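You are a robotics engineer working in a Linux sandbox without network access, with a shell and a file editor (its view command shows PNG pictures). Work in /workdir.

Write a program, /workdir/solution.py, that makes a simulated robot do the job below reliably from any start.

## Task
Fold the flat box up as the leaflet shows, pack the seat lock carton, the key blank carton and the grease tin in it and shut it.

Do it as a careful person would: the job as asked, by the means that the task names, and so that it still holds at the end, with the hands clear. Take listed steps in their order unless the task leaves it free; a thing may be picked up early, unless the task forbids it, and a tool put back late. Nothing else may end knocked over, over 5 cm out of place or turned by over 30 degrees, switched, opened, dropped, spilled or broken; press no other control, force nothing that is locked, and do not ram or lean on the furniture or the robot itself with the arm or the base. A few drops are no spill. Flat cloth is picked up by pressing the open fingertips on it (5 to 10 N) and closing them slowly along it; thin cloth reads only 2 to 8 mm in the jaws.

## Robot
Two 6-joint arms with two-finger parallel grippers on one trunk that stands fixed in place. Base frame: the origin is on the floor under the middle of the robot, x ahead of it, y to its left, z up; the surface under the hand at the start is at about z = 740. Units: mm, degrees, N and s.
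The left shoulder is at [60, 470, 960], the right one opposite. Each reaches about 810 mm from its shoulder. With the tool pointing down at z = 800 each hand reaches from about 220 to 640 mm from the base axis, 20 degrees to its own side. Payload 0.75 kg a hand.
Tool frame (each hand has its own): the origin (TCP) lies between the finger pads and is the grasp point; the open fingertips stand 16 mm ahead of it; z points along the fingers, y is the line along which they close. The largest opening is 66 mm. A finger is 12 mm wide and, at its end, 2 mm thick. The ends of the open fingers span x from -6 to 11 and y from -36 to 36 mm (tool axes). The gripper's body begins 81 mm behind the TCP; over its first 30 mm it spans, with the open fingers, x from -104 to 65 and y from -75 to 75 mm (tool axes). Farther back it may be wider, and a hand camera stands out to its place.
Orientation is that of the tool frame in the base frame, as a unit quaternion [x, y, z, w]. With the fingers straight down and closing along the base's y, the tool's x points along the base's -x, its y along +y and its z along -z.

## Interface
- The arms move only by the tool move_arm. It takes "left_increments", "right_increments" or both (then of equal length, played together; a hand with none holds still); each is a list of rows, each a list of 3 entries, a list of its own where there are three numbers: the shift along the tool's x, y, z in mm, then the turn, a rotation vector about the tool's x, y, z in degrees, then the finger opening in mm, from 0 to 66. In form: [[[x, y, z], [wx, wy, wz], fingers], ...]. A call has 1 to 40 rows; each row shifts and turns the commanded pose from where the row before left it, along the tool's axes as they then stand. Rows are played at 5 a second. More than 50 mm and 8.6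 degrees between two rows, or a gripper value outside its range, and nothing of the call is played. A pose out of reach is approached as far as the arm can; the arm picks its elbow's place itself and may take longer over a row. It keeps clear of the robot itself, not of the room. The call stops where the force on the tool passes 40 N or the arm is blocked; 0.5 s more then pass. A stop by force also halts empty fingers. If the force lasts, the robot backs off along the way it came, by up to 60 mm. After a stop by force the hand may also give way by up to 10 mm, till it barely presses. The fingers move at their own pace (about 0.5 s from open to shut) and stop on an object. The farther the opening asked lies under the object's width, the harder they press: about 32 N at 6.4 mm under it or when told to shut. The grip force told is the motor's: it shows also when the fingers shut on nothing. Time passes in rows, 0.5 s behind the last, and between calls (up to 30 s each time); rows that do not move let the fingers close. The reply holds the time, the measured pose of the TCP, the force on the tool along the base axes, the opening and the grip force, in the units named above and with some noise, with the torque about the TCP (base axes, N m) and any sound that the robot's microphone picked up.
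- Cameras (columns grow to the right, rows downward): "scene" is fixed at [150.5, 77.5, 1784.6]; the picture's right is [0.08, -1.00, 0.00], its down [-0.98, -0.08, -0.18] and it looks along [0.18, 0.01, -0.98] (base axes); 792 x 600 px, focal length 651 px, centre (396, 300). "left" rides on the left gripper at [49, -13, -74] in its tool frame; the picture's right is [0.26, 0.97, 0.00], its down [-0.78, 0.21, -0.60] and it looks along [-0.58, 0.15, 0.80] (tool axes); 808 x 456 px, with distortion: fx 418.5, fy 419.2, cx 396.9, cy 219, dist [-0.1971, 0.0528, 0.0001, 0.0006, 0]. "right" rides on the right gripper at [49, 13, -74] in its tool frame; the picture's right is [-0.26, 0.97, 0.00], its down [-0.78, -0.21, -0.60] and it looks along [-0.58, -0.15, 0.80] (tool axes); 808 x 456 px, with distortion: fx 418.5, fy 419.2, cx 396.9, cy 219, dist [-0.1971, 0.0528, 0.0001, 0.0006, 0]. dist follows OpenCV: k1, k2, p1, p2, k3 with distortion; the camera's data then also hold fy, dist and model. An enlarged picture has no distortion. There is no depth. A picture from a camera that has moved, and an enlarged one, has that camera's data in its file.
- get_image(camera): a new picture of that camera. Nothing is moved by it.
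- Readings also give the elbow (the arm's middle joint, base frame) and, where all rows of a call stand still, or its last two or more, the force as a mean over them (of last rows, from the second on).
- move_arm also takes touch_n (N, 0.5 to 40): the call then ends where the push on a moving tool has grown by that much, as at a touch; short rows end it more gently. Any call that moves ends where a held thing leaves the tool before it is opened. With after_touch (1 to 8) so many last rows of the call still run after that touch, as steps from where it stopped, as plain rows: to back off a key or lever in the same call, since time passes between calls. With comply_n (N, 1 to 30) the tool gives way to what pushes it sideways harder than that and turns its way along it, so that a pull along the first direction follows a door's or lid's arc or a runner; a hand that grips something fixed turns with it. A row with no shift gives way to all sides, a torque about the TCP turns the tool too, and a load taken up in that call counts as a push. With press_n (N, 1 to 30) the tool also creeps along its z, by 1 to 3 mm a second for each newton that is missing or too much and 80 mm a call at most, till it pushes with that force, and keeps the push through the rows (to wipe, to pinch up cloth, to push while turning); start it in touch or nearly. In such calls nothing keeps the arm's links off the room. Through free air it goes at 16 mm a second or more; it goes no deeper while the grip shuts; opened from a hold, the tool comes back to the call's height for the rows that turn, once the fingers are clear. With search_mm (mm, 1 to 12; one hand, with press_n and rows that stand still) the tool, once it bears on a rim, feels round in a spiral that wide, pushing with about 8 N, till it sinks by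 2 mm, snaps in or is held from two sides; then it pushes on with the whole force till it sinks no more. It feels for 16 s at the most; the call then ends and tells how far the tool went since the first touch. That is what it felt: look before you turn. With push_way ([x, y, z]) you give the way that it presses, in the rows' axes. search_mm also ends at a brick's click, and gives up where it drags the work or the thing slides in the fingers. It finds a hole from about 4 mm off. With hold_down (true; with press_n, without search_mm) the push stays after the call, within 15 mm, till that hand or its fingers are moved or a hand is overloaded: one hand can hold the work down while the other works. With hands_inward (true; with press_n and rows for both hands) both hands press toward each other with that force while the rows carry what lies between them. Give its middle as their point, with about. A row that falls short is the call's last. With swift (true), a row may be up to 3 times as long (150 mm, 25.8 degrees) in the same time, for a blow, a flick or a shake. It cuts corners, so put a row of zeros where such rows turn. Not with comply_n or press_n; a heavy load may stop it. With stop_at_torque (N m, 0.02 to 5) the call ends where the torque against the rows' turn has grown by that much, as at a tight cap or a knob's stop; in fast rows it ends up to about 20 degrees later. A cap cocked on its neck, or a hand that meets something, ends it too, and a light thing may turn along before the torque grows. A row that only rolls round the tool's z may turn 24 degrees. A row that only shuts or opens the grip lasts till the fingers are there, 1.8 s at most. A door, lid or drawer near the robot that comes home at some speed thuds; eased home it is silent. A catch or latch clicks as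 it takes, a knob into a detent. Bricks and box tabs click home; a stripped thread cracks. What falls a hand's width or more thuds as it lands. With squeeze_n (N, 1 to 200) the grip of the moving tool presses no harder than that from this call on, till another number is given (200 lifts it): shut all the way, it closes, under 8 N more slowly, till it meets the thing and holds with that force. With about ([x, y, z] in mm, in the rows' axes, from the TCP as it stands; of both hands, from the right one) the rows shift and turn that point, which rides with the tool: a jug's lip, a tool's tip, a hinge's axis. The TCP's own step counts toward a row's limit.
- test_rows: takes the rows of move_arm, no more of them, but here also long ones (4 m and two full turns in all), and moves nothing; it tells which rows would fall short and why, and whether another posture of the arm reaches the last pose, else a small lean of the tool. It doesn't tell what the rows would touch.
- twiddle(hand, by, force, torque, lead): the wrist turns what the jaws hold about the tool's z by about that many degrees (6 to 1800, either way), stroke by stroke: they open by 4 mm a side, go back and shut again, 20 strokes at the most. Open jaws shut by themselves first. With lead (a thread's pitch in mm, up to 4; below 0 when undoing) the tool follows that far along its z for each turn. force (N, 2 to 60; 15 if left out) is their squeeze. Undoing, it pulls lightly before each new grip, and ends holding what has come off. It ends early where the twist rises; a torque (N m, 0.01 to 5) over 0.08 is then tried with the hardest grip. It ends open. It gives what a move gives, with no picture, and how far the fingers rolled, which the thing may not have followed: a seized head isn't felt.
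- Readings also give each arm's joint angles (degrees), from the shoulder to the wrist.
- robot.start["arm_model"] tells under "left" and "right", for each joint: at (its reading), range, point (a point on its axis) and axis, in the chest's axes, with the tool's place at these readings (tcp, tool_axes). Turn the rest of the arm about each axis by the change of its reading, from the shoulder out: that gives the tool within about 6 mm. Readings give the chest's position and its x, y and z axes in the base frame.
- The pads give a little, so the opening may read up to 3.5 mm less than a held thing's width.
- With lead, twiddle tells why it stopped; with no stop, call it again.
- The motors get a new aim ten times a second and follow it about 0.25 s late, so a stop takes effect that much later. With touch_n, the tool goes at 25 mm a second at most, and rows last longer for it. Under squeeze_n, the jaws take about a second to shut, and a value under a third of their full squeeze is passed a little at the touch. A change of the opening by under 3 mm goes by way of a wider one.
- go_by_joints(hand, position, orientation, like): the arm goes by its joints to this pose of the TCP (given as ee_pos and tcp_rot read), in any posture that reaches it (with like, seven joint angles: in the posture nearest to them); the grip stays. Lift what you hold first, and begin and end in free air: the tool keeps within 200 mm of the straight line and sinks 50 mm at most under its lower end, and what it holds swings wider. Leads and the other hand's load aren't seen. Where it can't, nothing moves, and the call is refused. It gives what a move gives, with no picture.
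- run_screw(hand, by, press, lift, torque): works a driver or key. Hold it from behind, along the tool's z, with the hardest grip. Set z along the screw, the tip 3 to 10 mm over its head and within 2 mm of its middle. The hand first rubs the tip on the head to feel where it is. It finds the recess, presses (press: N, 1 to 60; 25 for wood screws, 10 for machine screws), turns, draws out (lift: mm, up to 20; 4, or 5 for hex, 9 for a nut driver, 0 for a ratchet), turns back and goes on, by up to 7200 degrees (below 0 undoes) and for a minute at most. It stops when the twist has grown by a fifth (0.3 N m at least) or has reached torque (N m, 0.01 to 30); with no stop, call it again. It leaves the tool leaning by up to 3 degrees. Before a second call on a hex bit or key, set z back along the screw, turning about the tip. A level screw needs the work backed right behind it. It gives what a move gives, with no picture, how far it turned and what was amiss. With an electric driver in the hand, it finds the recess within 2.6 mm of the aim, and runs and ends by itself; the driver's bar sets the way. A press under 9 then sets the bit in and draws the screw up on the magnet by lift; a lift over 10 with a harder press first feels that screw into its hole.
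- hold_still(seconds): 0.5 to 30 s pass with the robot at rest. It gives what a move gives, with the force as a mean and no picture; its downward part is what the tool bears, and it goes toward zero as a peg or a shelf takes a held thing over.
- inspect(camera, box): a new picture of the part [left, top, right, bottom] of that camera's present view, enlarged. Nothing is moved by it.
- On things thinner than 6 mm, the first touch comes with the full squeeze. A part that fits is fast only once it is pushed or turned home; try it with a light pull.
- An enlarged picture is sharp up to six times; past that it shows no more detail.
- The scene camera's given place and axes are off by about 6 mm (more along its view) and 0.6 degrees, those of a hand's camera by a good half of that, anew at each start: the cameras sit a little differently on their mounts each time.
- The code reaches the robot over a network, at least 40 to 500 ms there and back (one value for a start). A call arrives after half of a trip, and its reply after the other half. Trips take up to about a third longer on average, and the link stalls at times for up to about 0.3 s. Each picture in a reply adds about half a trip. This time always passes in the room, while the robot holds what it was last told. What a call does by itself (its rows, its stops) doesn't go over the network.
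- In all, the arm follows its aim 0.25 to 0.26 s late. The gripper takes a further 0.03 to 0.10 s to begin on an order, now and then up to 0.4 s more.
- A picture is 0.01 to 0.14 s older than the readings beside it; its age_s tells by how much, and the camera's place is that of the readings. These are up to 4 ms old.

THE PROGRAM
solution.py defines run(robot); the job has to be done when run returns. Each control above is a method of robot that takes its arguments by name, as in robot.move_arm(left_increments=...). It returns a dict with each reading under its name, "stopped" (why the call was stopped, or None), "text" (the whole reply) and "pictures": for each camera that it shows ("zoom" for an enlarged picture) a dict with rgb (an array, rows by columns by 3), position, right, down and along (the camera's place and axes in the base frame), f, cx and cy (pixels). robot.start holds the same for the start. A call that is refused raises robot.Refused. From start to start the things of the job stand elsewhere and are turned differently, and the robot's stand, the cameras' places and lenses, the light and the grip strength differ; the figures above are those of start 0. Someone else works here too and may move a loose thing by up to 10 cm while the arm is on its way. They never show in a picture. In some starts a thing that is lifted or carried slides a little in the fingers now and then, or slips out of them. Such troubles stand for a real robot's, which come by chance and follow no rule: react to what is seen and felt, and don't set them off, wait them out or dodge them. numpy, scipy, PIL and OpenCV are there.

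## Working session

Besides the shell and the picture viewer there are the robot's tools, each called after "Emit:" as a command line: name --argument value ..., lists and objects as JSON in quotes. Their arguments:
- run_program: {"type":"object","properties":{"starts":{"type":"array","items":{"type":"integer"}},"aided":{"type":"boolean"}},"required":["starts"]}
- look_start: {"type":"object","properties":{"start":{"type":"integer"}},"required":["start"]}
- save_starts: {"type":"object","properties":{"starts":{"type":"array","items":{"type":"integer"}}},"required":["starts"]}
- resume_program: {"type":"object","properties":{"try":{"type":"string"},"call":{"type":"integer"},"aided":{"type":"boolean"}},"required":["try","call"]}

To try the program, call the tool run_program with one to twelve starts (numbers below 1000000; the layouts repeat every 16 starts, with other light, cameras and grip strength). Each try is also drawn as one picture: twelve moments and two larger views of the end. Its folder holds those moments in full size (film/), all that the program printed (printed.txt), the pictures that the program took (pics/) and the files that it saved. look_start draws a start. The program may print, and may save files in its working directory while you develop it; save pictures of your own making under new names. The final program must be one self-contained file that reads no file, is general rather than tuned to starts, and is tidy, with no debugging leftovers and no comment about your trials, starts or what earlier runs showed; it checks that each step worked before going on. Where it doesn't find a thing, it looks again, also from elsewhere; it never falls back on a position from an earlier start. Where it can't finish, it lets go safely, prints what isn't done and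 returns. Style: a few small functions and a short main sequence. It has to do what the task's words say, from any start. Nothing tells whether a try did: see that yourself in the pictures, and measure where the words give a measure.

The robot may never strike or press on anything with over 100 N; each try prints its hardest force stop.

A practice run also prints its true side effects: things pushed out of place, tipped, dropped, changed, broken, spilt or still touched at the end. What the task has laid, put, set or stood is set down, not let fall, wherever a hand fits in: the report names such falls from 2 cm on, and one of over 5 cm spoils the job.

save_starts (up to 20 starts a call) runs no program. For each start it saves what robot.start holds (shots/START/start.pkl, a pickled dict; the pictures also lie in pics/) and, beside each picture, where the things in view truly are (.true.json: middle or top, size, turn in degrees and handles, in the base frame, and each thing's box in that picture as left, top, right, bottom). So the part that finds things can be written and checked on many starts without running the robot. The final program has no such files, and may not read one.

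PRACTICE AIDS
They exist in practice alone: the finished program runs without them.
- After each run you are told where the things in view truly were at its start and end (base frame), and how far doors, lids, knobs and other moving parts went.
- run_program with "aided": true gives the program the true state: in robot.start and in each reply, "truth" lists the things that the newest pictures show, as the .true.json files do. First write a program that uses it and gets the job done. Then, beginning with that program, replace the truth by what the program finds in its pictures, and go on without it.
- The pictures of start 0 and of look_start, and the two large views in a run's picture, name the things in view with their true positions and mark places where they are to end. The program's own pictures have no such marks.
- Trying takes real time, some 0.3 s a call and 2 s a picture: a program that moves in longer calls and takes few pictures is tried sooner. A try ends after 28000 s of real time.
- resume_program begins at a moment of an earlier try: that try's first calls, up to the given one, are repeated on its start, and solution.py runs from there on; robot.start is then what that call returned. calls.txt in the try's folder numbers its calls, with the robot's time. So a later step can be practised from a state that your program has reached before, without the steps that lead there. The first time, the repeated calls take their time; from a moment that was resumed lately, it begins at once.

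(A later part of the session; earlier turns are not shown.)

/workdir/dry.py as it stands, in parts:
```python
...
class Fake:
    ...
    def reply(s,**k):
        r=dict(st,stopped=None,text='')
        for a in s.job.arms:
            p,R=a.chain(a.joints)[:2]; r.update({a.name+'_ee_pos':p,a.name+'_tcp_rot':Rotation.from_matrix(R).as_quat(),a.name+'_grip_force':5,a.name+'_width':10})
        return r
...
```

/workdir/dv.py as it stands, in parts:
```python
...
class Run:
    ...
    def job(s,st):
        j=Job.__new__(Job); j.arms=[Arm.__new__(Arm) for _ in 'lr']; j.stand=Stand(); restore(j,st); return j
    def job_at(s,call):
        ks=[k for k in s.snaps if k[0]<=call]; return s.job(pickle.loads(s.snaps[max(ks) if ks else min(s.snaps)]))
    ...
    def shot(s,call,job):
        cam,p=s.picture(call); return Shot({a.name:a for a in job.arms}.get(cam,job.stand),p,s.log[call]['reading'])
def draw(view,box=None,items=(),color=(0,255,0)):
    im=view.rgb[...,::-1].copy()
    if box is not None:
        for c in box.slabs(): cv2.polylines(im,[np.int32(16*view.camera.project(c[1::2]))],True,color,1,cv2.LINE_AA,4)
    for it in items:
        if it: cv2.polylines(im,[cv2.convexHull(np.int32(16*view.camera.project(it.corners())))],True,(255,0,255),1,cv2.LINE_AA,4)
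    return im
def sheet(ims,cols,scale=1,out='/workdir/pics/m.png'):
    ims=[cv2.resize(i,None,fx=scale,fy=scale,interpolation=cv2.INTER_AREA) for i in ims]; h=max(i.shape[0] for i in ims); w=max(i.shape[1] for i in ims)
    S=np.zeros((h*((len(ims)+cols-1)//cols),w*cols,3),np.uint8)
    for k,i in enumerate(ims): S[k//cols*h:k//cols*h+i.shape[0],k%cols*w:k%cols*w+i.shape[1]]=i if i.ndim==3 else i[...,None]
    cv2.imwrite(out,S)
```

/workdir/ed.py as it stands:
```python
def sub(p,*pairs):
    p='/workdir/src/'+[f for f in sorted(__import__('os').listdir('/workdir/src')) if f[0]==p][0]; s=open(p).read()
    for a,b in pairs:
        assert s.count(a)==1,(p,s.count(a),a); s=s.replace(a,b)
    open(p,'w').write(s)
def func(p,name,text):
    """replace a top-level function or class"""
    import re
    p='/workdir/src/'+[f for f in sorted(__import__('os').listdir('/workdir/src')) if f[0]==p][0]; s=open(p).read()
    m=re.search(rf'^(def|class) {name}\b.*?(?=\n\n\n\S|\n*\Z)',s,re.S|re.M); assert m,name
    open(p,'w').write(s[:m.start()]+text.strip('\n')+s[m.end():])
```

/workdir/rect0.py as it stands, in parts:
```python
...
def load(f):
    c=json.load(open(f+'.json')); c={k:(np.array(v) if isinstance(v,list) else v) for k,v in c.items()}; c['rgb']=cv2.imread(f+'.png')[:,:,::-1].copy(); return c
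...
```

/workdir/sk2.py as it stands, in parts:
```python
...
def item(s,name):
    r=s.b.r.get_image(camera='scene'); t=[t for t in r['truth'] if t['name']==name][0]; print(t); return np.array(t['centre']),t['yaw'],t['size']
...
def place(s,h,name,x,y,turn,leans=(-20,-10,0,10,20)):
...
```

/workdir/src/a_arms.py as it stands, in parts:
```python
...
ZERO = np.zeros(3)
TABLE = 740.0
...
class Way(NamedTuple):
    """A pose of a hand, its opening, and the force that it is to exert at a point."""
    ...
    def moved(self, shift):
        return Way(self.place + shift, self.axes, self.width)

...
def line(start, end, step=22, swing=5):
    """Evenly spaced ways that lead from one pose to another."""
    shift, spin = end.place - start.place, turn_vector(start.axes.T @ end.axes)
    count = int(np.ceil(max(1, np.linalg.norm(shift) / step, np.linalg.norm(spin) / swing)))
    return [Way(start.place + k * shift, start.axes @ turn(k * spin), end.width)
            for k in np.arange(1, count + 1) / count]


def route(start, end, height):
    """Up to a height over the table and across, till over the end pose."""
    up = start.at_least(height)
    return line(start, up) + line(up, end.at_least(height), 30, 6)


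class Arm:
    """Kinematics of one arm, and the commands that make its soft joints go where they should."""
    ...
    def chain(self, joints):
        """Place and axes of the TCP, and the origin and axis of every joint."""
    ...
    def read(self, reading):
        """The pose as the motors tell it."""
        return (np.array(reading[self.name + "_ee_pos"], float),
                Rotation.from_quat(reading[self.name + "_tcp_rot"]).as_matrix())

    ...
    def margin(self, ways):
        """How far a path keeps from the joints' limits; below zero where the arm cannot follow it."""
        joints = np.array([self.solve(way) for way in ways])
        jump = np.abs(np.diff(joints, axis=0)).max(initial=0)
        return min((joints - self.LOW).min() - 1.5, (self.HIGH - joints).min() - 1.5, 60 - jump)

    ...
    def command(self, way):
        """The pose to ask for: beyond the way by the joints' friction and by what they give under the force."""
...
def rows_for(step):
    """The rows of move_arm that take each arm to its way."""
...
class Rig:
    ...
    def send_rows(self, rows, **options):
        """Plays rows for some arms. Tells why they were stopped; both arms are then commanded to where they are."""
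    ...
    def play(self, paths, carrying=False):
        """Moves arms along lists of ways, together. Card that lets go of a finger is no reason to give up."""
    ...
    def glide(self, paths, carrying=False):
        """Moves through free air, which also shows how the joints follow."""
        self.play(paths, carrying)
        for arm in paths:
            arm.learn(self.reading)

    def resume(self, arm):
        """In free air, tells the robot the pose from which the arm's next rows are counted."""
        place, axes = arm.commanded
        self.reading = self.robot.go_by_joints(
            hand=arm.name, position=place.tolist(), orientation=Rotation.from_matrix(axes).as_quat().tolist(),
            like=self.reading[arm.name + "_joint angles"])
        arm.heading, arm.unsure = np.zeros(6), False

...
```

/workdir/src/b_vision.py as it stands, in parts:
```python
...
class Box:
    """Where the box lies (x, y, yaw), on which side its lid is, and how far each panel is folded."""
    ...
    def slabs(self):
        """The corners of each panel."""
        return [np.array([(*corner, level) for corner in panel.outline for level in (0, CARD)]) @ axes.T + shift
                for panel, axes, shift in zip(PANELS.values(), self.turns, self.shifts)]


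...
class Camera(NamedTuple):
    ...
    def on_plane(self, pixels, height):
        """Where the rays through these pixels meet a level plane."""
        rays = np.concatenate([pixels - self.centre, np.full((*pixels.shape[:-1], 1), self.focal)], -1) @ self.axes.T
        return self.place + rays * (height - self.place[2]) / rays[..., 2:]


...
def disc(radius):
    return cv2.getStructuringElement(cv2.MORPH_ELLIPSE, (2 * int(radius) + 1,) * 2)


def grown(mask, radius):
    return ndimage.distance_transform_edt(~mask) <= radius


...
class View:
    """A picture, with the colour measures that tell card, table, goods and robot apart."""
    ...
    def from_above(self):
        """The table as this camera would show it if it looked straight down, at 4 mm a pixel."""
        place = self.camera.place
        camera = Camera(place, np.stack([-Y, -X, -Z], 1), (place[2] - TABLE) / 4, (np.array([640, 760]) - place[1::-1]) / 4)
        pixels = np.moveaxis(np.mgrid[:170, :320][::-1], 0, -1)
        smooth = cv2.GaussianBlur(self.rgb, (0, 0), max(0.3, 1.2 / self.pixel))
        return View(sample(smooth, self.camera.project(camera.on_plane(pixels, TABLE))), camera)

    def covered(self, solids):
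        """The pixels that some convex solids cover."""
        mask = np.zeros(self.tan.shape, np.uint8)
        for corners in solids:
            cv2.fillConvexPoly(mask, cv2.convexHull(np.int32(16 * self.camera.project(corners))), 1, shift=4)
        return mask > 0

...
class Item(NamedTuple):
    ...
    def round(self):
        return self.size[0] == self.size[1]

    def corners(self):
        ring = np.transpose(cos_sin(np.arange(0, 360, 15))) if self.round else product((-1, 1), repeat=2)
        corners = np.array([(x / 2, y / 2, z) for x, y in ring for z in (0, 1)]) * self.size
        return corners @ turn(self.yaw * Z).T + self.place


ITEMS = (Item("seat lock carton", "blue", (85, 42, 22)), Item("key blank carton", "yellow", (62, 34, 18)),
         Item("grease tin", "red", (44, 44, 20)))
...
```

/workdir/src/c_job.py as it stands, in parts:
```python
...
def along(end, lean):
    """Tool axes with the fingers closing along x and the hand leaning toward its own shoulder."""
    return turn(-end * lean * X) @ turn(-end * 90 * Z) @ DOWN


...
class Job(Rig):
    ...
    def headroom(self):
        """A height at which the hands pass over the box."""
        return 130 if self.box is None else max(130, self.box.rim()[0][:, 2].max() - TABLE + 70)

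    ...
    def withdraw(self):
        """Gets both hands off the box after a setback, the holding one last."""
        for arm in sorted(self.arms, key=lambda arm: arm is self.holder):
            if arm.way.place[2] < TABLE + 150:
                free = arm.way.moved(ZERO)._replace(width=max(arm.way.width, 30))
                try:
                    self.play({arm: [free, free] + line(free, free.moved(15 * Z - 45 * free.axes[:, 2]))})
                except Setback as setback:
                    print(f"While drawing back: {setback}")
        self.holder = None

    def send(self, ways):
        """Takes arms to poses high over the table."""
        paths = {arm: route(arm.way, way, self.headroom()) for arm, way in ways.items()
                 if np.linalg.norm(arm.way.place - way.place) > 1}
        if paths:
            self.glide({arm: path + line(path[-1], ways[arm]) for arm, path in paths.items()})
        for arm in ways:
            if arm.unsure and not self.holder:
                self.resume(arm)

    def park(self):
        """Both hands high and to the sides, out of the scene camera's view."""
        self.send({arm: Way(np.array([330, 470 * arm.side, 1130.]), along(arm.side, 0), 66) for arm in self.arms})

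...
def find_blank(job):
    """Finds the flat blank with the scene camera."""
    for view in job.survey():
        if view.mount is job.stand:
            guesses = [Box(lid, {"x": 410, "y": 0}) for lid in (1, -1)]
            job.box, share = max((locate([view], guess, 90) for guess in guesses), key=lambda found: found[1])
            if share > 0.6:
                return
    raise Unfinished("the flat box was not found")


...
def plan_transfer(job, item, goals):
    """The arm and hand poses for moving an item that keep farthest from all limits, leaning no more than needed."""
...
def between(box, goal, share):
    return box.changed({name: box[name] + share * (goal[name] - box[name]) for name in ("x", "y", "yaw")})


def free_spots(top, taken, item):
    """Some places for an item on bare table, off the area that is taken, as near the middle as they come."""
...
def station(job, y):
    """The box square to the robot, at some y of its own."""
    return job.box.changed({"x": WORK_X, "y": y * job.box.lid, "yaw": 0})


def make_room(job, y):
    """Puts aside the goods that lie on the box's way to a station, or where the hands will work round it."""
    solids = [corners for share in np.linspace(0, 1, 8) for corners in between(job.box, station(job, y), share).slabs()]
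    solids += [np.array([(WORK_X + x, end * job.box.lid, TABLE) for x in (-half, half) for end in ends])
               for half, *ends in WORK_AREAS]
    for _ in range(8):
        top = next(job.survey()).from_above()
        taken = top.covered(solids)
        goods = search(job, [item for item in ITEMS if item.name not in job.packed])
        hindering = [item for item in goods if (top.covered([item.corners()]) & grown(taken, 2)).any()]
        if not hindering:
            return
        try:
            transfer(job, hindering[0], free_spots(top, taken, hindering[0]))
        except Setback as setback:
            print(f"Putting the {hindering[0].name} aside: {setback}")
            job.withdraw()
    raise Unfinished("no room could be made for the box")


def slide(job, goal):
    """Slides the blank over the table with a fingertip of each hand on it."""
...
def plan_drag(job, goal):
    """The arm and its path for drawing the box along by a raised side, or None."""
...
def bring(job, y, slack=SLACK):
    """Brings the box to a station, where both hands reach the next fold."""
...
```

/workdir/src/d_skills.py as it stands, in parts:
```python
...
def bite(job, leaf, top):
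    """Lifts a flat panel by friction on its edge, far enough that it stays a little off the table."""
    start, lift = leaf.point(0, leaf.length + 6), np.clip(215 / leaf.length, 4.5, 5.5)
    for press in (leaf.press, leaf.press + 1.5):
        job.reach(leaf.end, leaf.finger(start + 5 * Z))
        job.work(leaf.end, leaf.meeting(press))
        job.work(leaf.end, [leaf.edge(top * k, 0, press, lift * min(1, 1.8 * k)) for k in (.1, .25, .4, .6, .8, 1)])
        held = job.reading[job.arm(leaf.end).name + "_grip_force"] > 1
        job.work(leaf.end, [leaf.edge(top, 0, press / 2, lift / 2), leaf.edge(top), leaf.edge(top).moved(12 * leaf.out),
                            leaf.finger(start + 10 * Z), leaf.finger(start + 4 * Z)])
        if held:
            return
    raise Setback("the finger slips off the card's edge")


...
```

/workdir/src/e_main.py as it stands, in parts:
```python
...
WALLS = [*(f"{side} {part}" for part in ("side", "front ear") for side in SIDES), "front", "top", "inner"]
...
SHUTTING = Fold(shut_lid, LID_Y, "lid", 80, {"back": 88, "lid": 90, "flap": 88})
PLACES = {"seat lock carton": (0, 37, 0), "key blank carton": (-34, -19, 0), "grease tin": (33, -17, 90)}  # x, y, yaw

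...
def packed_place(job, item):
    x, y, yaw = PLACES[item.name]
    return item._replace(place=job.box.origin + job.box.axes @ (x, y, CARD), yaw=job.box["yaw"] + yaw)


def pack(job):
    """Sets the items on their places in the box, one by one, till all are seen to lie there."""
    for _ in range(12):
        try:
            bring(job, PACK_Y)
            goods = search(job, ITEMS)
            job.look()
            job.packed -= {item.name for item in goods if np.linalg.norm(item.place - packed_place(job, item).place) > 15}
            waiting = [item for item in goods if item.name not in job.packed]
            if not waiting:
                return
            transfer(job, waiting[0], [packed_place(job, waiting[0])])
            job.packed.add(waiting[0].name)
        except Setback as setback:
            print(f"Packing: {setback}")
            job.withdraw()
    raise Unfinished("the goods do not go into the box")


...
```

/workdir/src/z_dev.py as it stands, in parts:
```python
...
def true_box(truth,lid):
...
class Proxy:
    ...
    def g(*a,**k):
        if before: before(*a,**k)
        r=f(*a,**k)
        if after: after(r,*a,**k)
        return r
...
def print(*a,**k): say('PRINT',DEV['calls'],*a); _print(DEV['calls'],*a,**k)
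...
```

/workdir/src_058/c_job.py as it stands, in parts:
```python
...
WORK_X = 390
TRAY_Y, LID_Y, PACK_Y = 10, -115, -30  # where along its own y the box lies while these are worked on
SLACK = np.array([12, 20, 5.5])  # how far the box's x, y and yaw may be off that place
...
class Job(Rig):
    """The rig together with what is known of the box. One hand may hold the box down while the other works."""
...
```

View /workdir/pics/m.png

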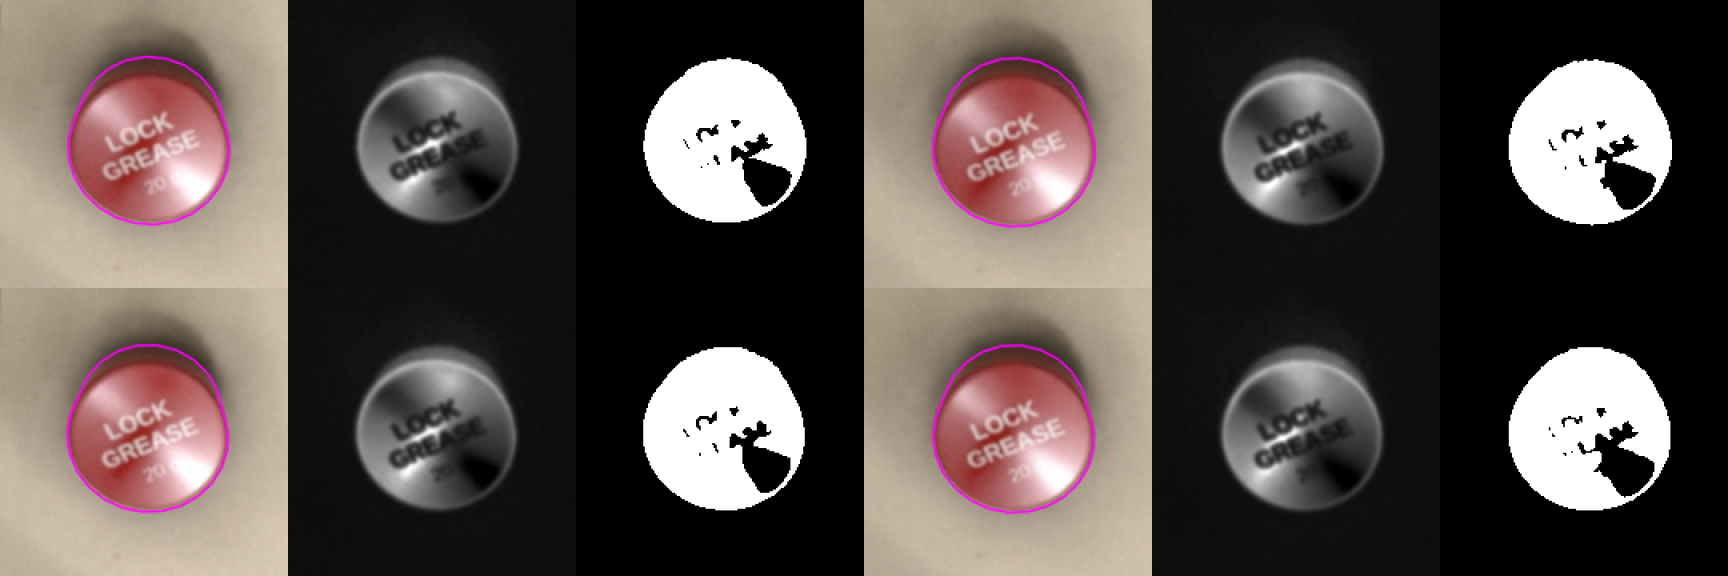

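```bash
cd /workdir; cat > dry4.py <<'E'
from dv import *
class Fake:
    Refused=KeyError
    def reply(s,**k):
        r=dict(s.start,stopped=None,text='')
        for a in s.job.arms:
            p,R=a.chain(a.joints)[:2]; r.update({a.name+'_ee_pos':p,a.name+'_tcp_rot':Rotation.from_matrix(R).as_quat(),a.name+'_grip_force':5,a.name+'_width':10})
        return r
    move_arm=go_by_joints=reply
def lean(w): return round(np.degrees(np.arccos(-w.axes[2,2])))
ims=[]
for n in range(16):
    r=Fake(); r.start=pickle.load(open(f'shots/{n}/start.pkl','rb')); job=r.job=Job(r)
    T=json.load(open(glob.glob(f'shots/{n}/pics/*scene*.true.json')[0])); T=T if isinstance(T,list) else T['things']; t=true_box(T,1); N={x['name']:x for x in T}
    lid=-1 if abs(N['flat box']['yaw'])>90 else 1; job.box=Box(lid,{k:t[k] for k in ('x','y','yaw')}); job.park()
    goods=[i._replace(place=np.r_[N[i.name]['centre'][:2],740],yaw=N[i.name].get('yaw',0)) for i in ITEMS]
    top=View(*job.scene).from_above()
    solids=[c for share in np.linspace(0,1,8) for c in between(job.box,station(job,TRAY_Y),share).slabs()]+[np.array([(WORK_X+x,end*lid,TABLE) for x in (-half,half) for end in ends]) for half,*ends in WORK_AREAS]
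    taken=top.covered(solids); o=f'{n}:'; im=draw(top,job.box,goods); im[taken]//=2
    for k,i in enumerate(goods):
        if (top.covered([i.corners()])&grown(taken,2)).any():
            sp=free_spots(top,taken,i)
            try:
                a,s,e=plan_transfer(job,i,sp); goods[k]=g=min(sp,key=lambda g:np.linalg.norm(g.place-e.place)); o+=f' {i.name[:4]}->{g.place[:2]} {a.name[0]}{lean(s)}'
                m=top.covered([g.corners()]); im[m]=(0,255,255); top.tan[m]=2
            except Setback as x: o+=f' FAIL {x}'
    ims.append(im)
    try: slide(job,station(job,TRAY_Y))
    except Setback as x: o+=f' SLIDE {x}'
    job.park(); job.locked=set(WALLS); o+=' |'
    for k,i in enumerate(goods):
        res=[]
        for dx,dy,da in ((0,0,0),(10,15,5),(10,-15,-5),(-10,15,-5),(-10,-15,5)):
            job.box=Box(lid,{**dict.fromkeys(WALLS,90),'far back ear':90,'near back ear':90,'far wing':92,'near wing':92,'flap':44,'back':24,'lid':2,'x':390+dx,'y':PACK_Y*lid+dy,'yaw':da})
            try: a,s,e=plan_transfer(job,i,[packed_place(job,i)]); res.append(f'{a.name[0]}{lean(s)}')
            except Setback as x: res.append('FAIL')
        o+=f' {i.name[:4]} '+','.join(res)
    job.box=station(job,PACK_Y); p=plan_drag(job,station(job,LID_Y)); o+=' drag '+(f'{p[0].name[0]}{lean(p[1][0])} x{p[1][0].place[0]:.0f}' if p else 'NONE')
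    print(o,flush=True)
sheet(ims,4,1.5)
E
time python3 dry4.py
```

```text
0: seat->[ 532. -364.] r0 key ->[ 564. -304.] r0 | seat r20,r20,r20,r30,r10 key  r0,r0,r0,r0,r0 grea l20,l20,FAIL,l20,l20 drag r0 x308Traceback (most recent call last):
  File "/workdir/dry4.py", line 15, in <module>
    lid=-1 if abs(N['flat box']['yaw'])>90 else 1; job.box=Box(lid,{k:t[k] for k in ('x','y','yaw')}); job.park()
                                                                                                       ~~~~~~~~^^
  File "/workdir/src/c_job.py", line 108, in park
    self.send({arm: Way(np.array([330, 470 * arm.side, 1130.]), along(arm.side, 0), 66) for arm in self.arms})
    ~~~~~~~~~^^^^^^^^^^^^^^^^^^^^^^^^^^^^^^^^^^^^^^^^^^^^^^^^^^^^^^^^^^^^^^^^^^^^^^^^^^^^^^^^^^^^^^^^^^^^^^^^^
  File "/workdir/src/c_job.py", line 101, in send
    self.glide({arm: path + line(path[-1], ways[arm]) for arm, path in paths.items()})
    ~~~~~~~~~~^^^^^^^^^^^^^^^^^^^^^^^^^^^^^^^^^^^^^^^^^^^^^^^^^^^^^^^^^^^^^^^^^^^^^^^^
  File "/workdir/src/a_arms.py", line 239, in glide
    self.play(paths, carrying)
    ~~~~~~~~~^^^^^^^^^^^^^^^^^
  File "/workdir/src/a_arms.py", line 223, in play
    raise Setback(f"out of the {arm.name} arm's reach")
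dv.Setback: out of the left arm's reach

real	0m2.247s
user	0m2.404s
sys	0m0.048s
```

View /workdir/pics/m.png

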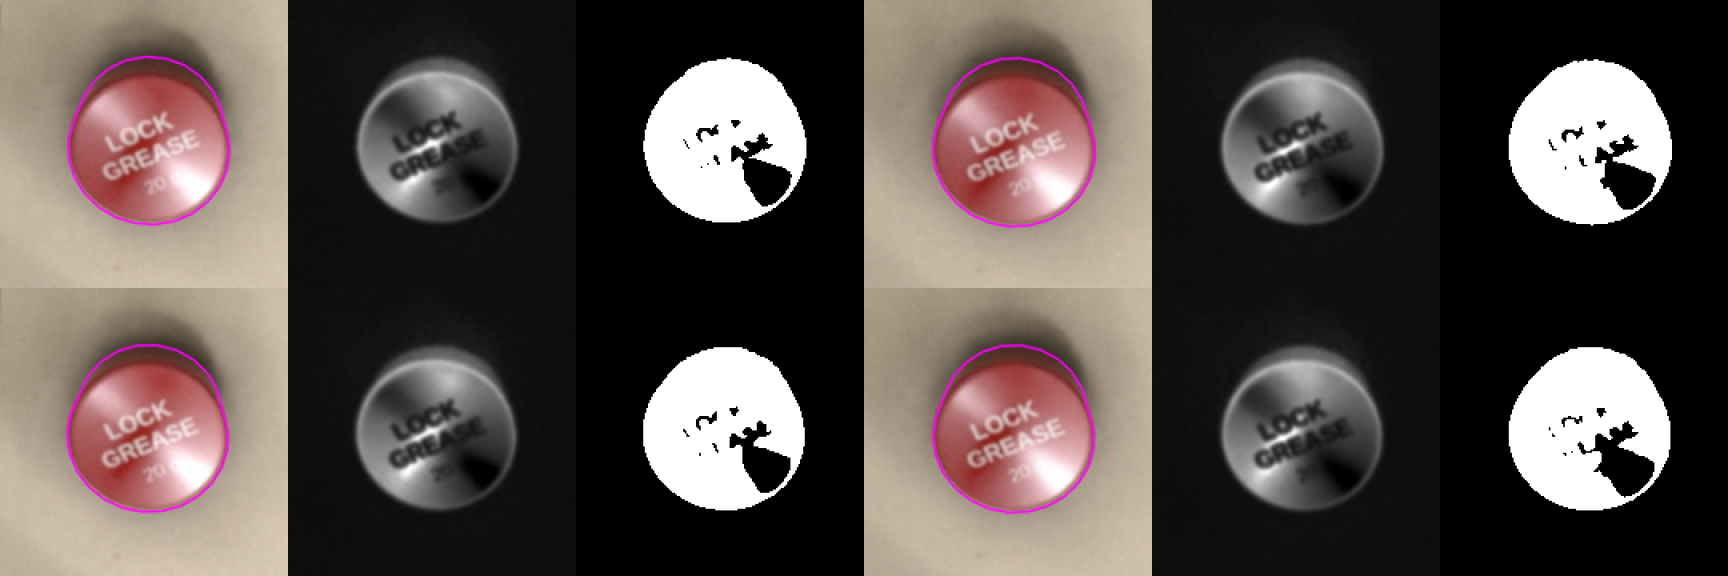

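```bash
cd /workdir; cat > /tmp/s.py <<'E'
from dv import *
for n in range(16):
    st=pickle.load(open(f'shots/{n}/start.pkl','rb')); o=''
    for nm in ('left','right'):
        a=Arm(nm,st); park=Way(np.array([330, 470 * a.side, 1130.]), along(a.side, 0), 66); p=route(a.way,park,130); p+=line(p[-1],park)
        o+=f' {np.round(st[nm+"_ee_pos"])} {np.round(a.joints)} m{a.margin([a.way]):.1f} {a.margin(p):.1f}'
    print(n,o)
print(st['arm_model']['left'])
E
python3 /tmp/s.py
```

```text
0  [ 353.  223. 1052.] [-40.   5.  85.  -0.  91. -40.] m33.9 22.0 [ 344.  -77. 1013.] [54. 27. 61.  0. 93. 54.] m27.6 22.0
1  [352.   6. 983.] [-58.  46.  33.   0. 102. -58.] m-0.7 -0.7 [ 409. -358. 1058.] [18.  2. 88. -0. 91. 18.] m33.6 22.0
2  [382. 167. 977.] [-43.  18.  82.  -0.  81. -43.] m43.4 22.0 [ 415. -225. 1004.] [35. 15. 81. -0. 85. 34.] m39.3 22.0
3  [352.  -6. 968.] [-59.  50.  29.  -0. 103. -58.] m-4.9 -4.9 [ 358. -469. 1061.] [  0. -11. 102.   0.  90.   0.] m34.8 22.0
4  [340.  92. 987.] [-53.  24.  71.   0.  86. -53.] m37.7 22.0 [ 307. -175. 1060.] [50.  5. 83.  0. 92. 50.] m32.3 22.0
5  [378. 175. 970.] [-43.  17.  85.  -0.  79. -43.] m45.2 22.0 [ 397. -224.  988.] [36. 13. 87.  0. 81. 36.] m43.5 22.0
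6  [ 332.  119. 1048.] [-52.  18.  69.   0.  95. -52.] m29.8 22.0 [ 383. -164.  973.] [44. 19. 81. -0. 81. 43.] m43.6 22.0
7  [ 288.   -6. 1002.] [-64.  39.  43.  -0.  99. -64.] m9.4 9.4 [ 288. -362. 1042.] [ 25. -20. 114.  -0.  87.  25.] m37.8 22.0
8  [ 276.   82. 1072.] [-61.  18.  63.  -0. 100. -61.] m24.9 22.0 [ 307. -176. 1077.] [50.  5. 80. -0. 95. 50.] m29.3 22.0
9  [ 348.   57. 1034.] [-55.  32.  47.   0. 101. -55.] m13.8 13.8 [ 411. -261. 1022.] [31. 10. 84. -0. 86. 31.] m38.0 22.0
10  [ 340.   94. 1019.] [-53.  23.  66.  -0.  92. -53.] m32.4 22.0 [ 358. -214. 1024.] [41.  7. 88. -0. 86. 40.] m38.7 22.0
11  [344.  75. 987.] [-54.  27.  65.  -0.  89. -54.] m31.5 22.0 [ 341. -284. 1071.] [33. -4. 92. -0. 92. 33.] m32.3 22.0
12  [ 351.   36. 1007.] [-56.  37.  44.   0. 100. -56.] m10.8 10.8 [ 437. -320. 1043.] [22.  9. 81.  0. 90. 22.] m34.4 22.0
13  [ 345.   73. 1011.] [-54.  28.  60.   0.  93. -54.] m26.3 22.0 [ 314. -162. 1043.] [50.  8. 83.  0. 90. 50.] m34.8 22.0
14  [ 315.  160. 1049.] [-51.   9.  81.   0.  91. -50.] m33.5 22.0 [ 328. -130. 1024.] [52. 15. 77. -0. 89. 51.] m35.6 22.0
15  [ 330.  123. 1001.] [-52.  17.  79.  -0.  85. -52.] m39.1 22.0 [ 386. -156.  978.] [44. 20. 78. -0. 83. 44.] m42.0 22.0
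{'at': [52.02, 16.92, 0.0, 78.58, 0.07, 85.49, 51.8], 'range': [[-175.0, 175.0], [-104.0, 70.0], [0.0, 0.0], [2.0, 178.0], [-175.0, 175.0], [-105.0, 126.0], [-175.0, 175.0]], 'point': [[60.0, 470.0, -48.0], [60.0, 470.0, 0.0], [60.0, 470.0, 0.0], [148.8, 356.3, 269.7], [271.3, 199.4, 250.5], [332.6, 120.9, 240.9], [331.4, 122.3, 136.2]], 'axis': [[0.0, 0.0, -1.0], [0.7882, 0.6155, 0.0], [0.0, 0.0, 0.0], [0.7882, 0.6155, 0.0], [-0.6126, 0.7845, 0.0959], [0.7881, 0.6155, -0.0013], [0.0117, -0.013, 0.9998]], 'slides': [False, False, False, False, False, False, False], 'tcp': [330.3, 123.5, 41.2], 'tool_axes': [[-0.9999, 0.0028, 0.011], [0.003, 0.9999, 0.0129], [-0.0109, 0.013, -0.9999]]}
```

```bash
cd /workdir; python3 - <<'E'
from ed import *
sub('e',('"key blank carton": (-34, -19, 0), "grease tin": (33, -17, 90)}','"key blank carton": (34, -19, 0), "grease tin": (-33, -17, 90)}'))
sub('c',("""                free = arm.way.moved(ZERO)._replace(width=max(arm.way.width, 30))
                try:
                    self.play({arm: [free, free] + line(free, free.moved(15 * Z - 45 * free.axes[:, 2]))})
                except Setback as setback:
                    print(f"While drawing back: {setback}")
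""","""                free = arm.way.moved(ZERO)._replace(width=max(arm.way.width, 30))
                for ways in ([free, free], line(free, free.moved(15 * Z - 45 * free.axes[:, 2]))):
                    self.send_rows([row for way in ways for row in rows_for({arm: way})])
"""),
("""        paths = {arm: route(arm.way, way, self.headroom()) for arm, way in ways.items()
                 if np.linalg.norm(arm.way.place - way.place) > 1}
        if paths:
            self.glide({arm: path + line(path[-1], ways[arm]) for arm, path in paths.items()})
""","""        paths = {}
        for arm, way in ways.items():
            path = route(arm.way, way, self.headroom())
            path += line(path[-1], way)
            if arm.margin(path) < 0:
                arm.commanded = arm.command(way)
                self.resume(arm)
            elif np.linalg.norm(arm.way.place - way.place) > 1:
                paths[arm] = path
        if paths:
            self.glide(paths)
"""))
sub('a',('''        """In free air, tells the robot the pose from which the arm's next rows are counted."""''','''        """Lets the arm go by its joints to its commanded pose, from which its next rows are then counted."""'''))
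E
time python3 dry4.py
```

```text
0: seat->[ 532. -364.] r0 key ->[ 564. -304.] r0 | seat r20,r20,r20,r30,r10 key  r10,r20,r10,r10,r0 grea l10,l10,l10,l0,l10 drag r0 x308
1: grea->[516. 312.] l0 | seat r20,r20,r20,r30,r10 key  r10,r20,r10,r10,r0 grea l10,l10,l10,l0,l10 drag r0 x308
2: seat->[ 440. -400.] r0 key ->[ 352. -368.] r0 | seat r20,r20,r20,r30,r10 key  r10,r10,r10,r10,r0 grea l10,l10,l10,l0,l10 drag r0 x308
3: key ->[ 452. -376.] r0 grea->[516. 320.] l0 | seat r20,r20,r20,r30,r10 key  r10,r20,r10,r10,r10 grea l10,l10,l10,l0,l10 drag r0 x308
4: grea->[520. 264.] l0 | seat r0,r10,r0,r0,r0 key  r20,r30,r20,r30,r20 grea l0,l0,l0,l0,l0 drag l0 x308
5: seat->[ 272. -372.] r0 key ->[ 500. -516.] r0 | seat r20,FAIL,r20,r30,r10 key  r10,r20,r10,r10,r10 grea l10,l10,l10,l10,l10 drag r0 x308
6: seat->[ 576. -416.] r0 | seat r20,r20,r20,r30,r10 key  r10,r20,r10,r10,r0 grea l10,l10,l10,l0,l10 drag r0 x308
7: grea->[572. 308.] l0 | seat r20,r20,r20,r30,r10 key  r10,r20,r10,r10,r0 grea l10,l10,l10,l0,l10 drag r0 x308
8: seat->[ 540. -412.] r0 key ->[ 580. -356.] r0 | seat r20,r20,r20,FAIL,r10 key  r10,r20,r10,r10,r10 grea l10,l10,l10,l0,l10 drag r0 x308
9: seat->[ 452. -452.] r0 | seat r20,FAIL,r20,r30,r10 key  r10,r20,r10,r10,r0 grea l10,l10,l10,l0,l10 drag r0 x308
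10: seat->[ 512. -388.] r0 key ->[ 612. -348.] r0 | seat r0,r10,r0,r0,r0 key  r20,r30,r20,r30,r20 grea l0,l0,l0,l0,l0 drag l0 x308
11: seat->[ 388. -372.] r0 grea->[532. 352.] l0 | seat r20,r20,r20,r30,r10 key  r10,r20,r10,r10,r0 grea l10,l10,l10,l0,l10 drag r0 x308
12: key ->[ 524. -292.] r0 | seat r20,r20,r20,r30,r10 key  r10,r20,r10,r10,r0 grea l10,l10,l10,l10,l10 drag r0 x308
13: key ->[ 456. -368.] r0 | seat r20,r20,r20,r30,r10 key  r10,r20,r10,r10,r10 grea l10,l10,l10,l0,l10 drag r0 x308
14: seat->[ 520. -392.] r0 key ->[ 552. -328.] r10 | seat r0,r10,r0,r0,r0 key  r20,r30,r20,r30,r20 grea l0,l0,l0,l0,l0 drag l0 x308
15: seat->[ 548. -368.] r0 | seat r20,r20,r20,r30,r10 key  r20,r20,r20,r20,r20 grea l10,l10,l10,l0,l10 drag r0 x308
real	0m29.188s
user	0m29.267s
sys	0m0.124s
```

View /workdir/pics/m.png

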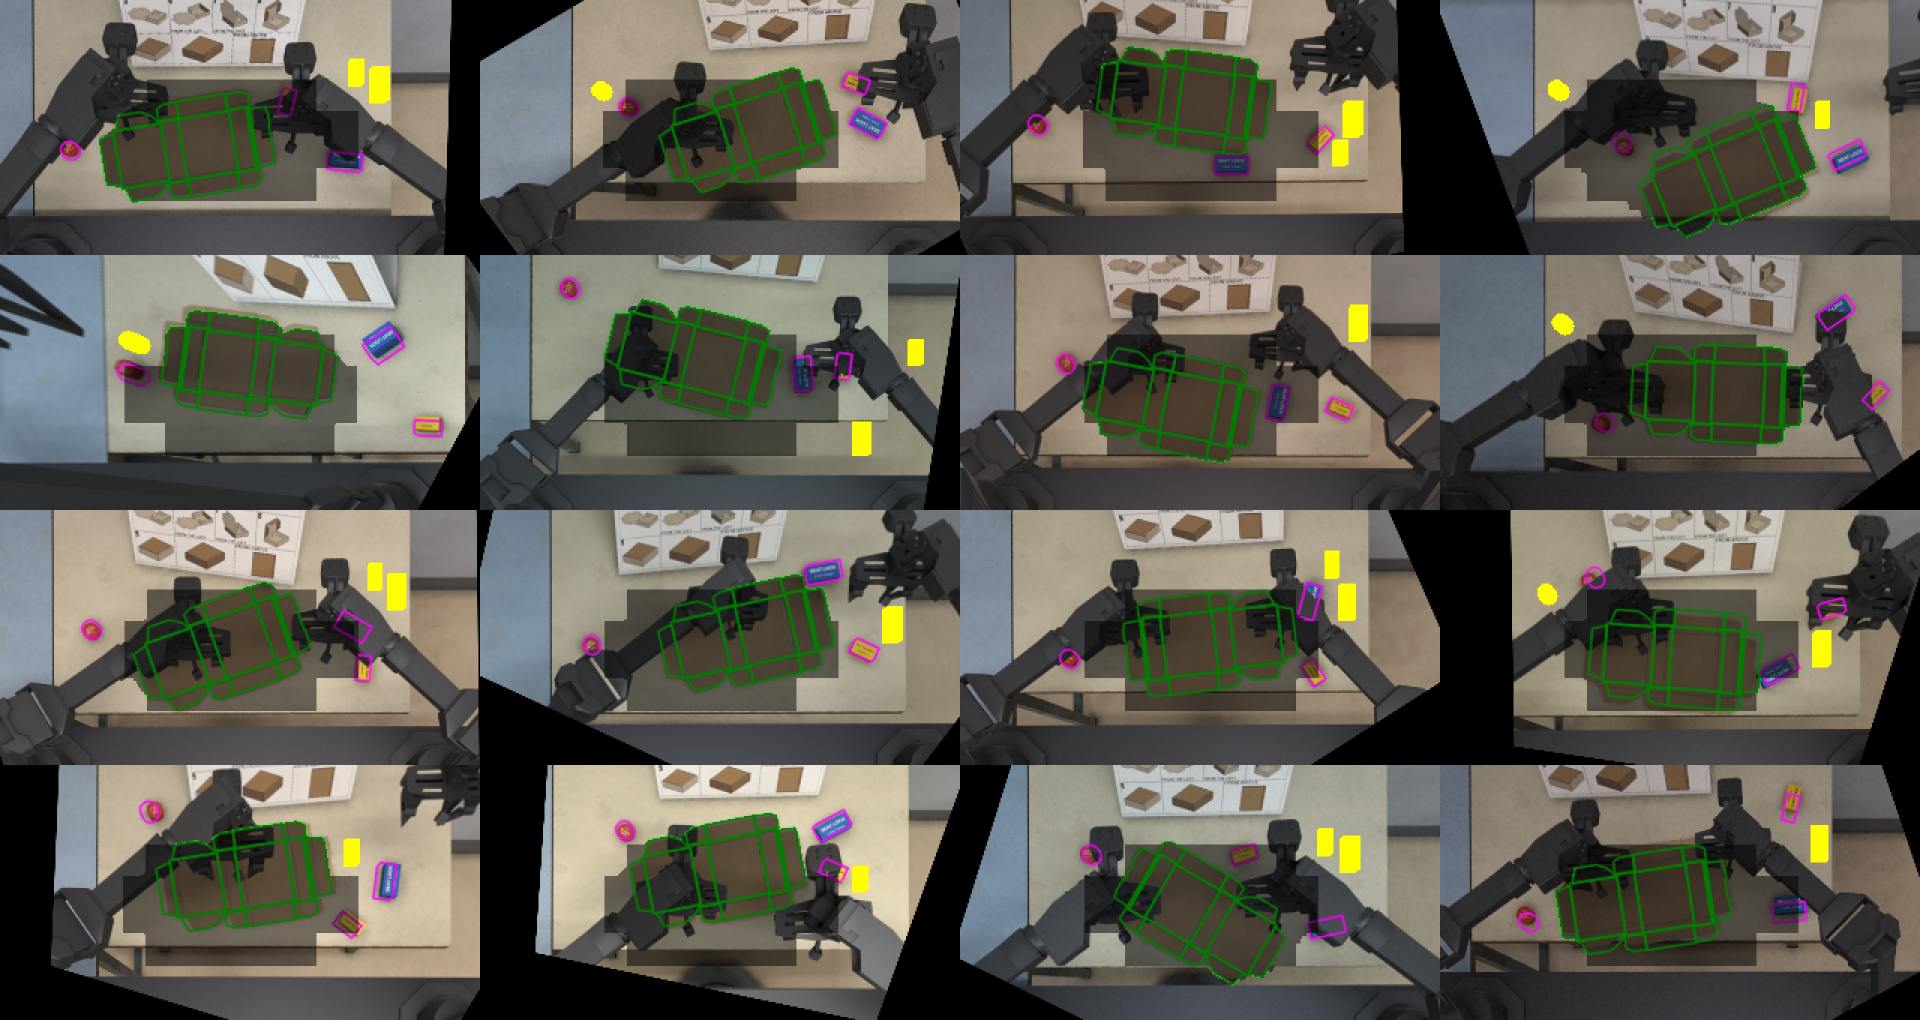

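```bash
cd /workdir; python3 - <<'E'
from ed import *
func('c','free_spots','''
def bare_table(top, box):
    """The even stretch of one colour that lies round the box, and so ends at the table's edges."""
    card = top.covered(box.slabs())
    ring = grown(card, 14) & ~grown(card, 3) & top.clear
    tones = np.stack([top.tan, top.red - top.green, top.green], -1)
    alike = abs(tones - np.median(tones[ring], axis=0)) < (0.09, 0.04, 0.4)
    even = cv2.morphologyEx(tones, cv2.MORPH_GRADIENT, disc(1)) < (0.06, 0.04, 0.07)
    stretches = ndimage.label(ndimage.binary_opening((alike & even).all(-1)))[0]
    return ndimage.binary_closing(stretches == np.bincount(stretches[ring], stretches[ring] > 0).argmax())


def free_spots(top, box, taken, item):
    """Some places for an item on bare table, off the area that is taken, as near the middle as they come."""
    room = np.ones(((item.size[0] + 24) // 4, (item.size[1] + 36) // 4), np.uint8)
    free = (bare_table(top, box) | grown(top.covered([item.corners()]), 4)) & ~grown(taken, 4)
    places = top.camera.on_plane(np.argwhere(cv2.erode(np.uint8(free), room, borderValue=0))[:, ::-1] * 1.0, TABLE)
    places = places[places[:, 0] > WORK_X]
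    order = np.linalg.norm(places - (470, np.copysign(240, item.place[1]), TABLE), axis=1).argsort()
    return [item._replace(place=place, yaw=0.0) for place in places[order[:40:13]]]
''')
sub('c',("free_spots(top, taken, hindering[0])","free_spots(top, job.box, taken, hindering[0])"))
sub('e',("bring(job, PACK_Y)","bring(job, PACK_Y, 0.7 * SLACK)"))
s=open('dry4.py').read().replace("free_spots(top,taken,i)","free_spots(top,job.box,taken,i)").replace("im[taken]//=2","im[taken]//=2; im[bare_table(top,job.box),0]=0").replace("((0,0,0),(10,15,5),(10,-15,-5),(-10,15,-5),(-10,-15,5))","((0,0,0),(7,10,3.5),(7,-10,-3.5),(-7,10,-3.5),(-7,-10,3.5))")
s=s.replace("    top=View(*job.scene).from_above()\n","""    top=View(*job.scene).from_above()
    if n in (0,3,4,5):
        R=Run(f'058_start{n}'); top=R.shot(min(c for c in R.calls if 'scene' in R.log[c]['pictures']),R.job_at(60)).from_above()
""")
open('dry4.py','w').write(s)
E
time python3 dry4.py | cut -c1-150
```

```text
0: seat->[ 536. -256.] r0 key ->[ 524. -324.] r0 | seat r20,r20,r20,r20,r20 key  r10,r20,r10,r10,r10 grea l10,l10,l10,l0,l10 drag r0 x308
1: grea->[516. 308.] l0 | seat r20,r20,r20,r20,r20 key  r10,r20,r10,r10,r10 grea l10,l10,l10,l0,l10 drag r0 x308
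2: seat->[ 456. -400.] r0 key ->[ 640. -196.] r30 | seat r20,r20,r20,r20,r10 key  r20,r20,r20,r20,r20 grea l10,l10,l10,l0,l10 drag r0 x308
3: FAIL no arm can take the key blank carton there grea->[516. 304.] l0 | seat r20,r20,r20,r20,r20 key  r10,r20,r10,r10,r10 grea l10,l10,l10,l0,l10 dr
4: grea->[516. 260.] l0 | seat r0,r0,r0,r0,r0 key  r20,r30,r20,r30,r20 grea l0,l0,l0,l0,l0 drag l0 x308
5: seat->[ 540. -256.] r0 key ->[ 524. -324.] r0 | seat r20,r20,r20,r20,r20 key  r10,r20,r10,r10,r10 grea l10,l10,l10,l10,l10 drag r0 x308
6: FAIL no arm can take the seat lock carton there | seat r20,r20,r20,r20,r20 key  r10,r20,r10,r10,r10 grea l10,l10,l10,l0,l10 drag r0 x308
7: grea->[580. 304.] l0 | seat r20,r20,r20,r20,r20 key  r10,r10,r10,r10,r10 grea l10,l10,l10,l0,l10 drag r0 x308
8: FAIL no arm can take the seat lock carton there FAIL no arm can take the key blank carton there | seat r20,r20,r20,r20,r20 key  r10,r10,r10,r10,r10
9: FAIL no arm can take the seat lock carton there | seat FAIL,FAIL,FAIL,FAIL,r10 key  r10,r20,r10,r10,r10 grea l10,l10,l10,l0,l10 drag r0 x308
10: FAIL no arm can take the seat lock carton there key ->[ 608. -144.] r30 | seat r0,r0,r0,r0,r0 key  r20,FAIL,r20,FAIL,r20 grea l0,l0,l0,l0,l0 drag 
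11: seat->[ 536. -280.] r0 FAIL no arm can take the grease tin there | seat r20,r20,r20,r20,r20 key  r10,r20,r10,r10,r10 grea l10,l10,l10,l0,l10 drag 
12: key ->[ 524. -288.] r0 | seat r20,r20,r20,r20,r10 key  r10,r20,r10,r10,r10 grea l10,l10,l10,l10,l10 drag r0 x308
13: key ->[ 468. -364.] r0 | seat r20,r20,r20,r20,r20 key  r10,r10,r10,r10,r10 grea l10,l10,l10,l0,l10 drag r0 x308
14: FAIL no arm can take the seat lock carton there FAIL no arm can take the key blank carton there | seat r0,r0,r0,r0,r0 key  FAIL,FAIL,FAIL,FAIL,FAI
15: FAIL no arm can take the seat lock carton there | seat r20,r20,r20,r20,r20 key  r20,r20,r20,r20,r20 grea l10,l10,l10,l0,l10 drag r0 x308
real	0m28.367s
user	0m28.450s
sys	0m0.128s
```

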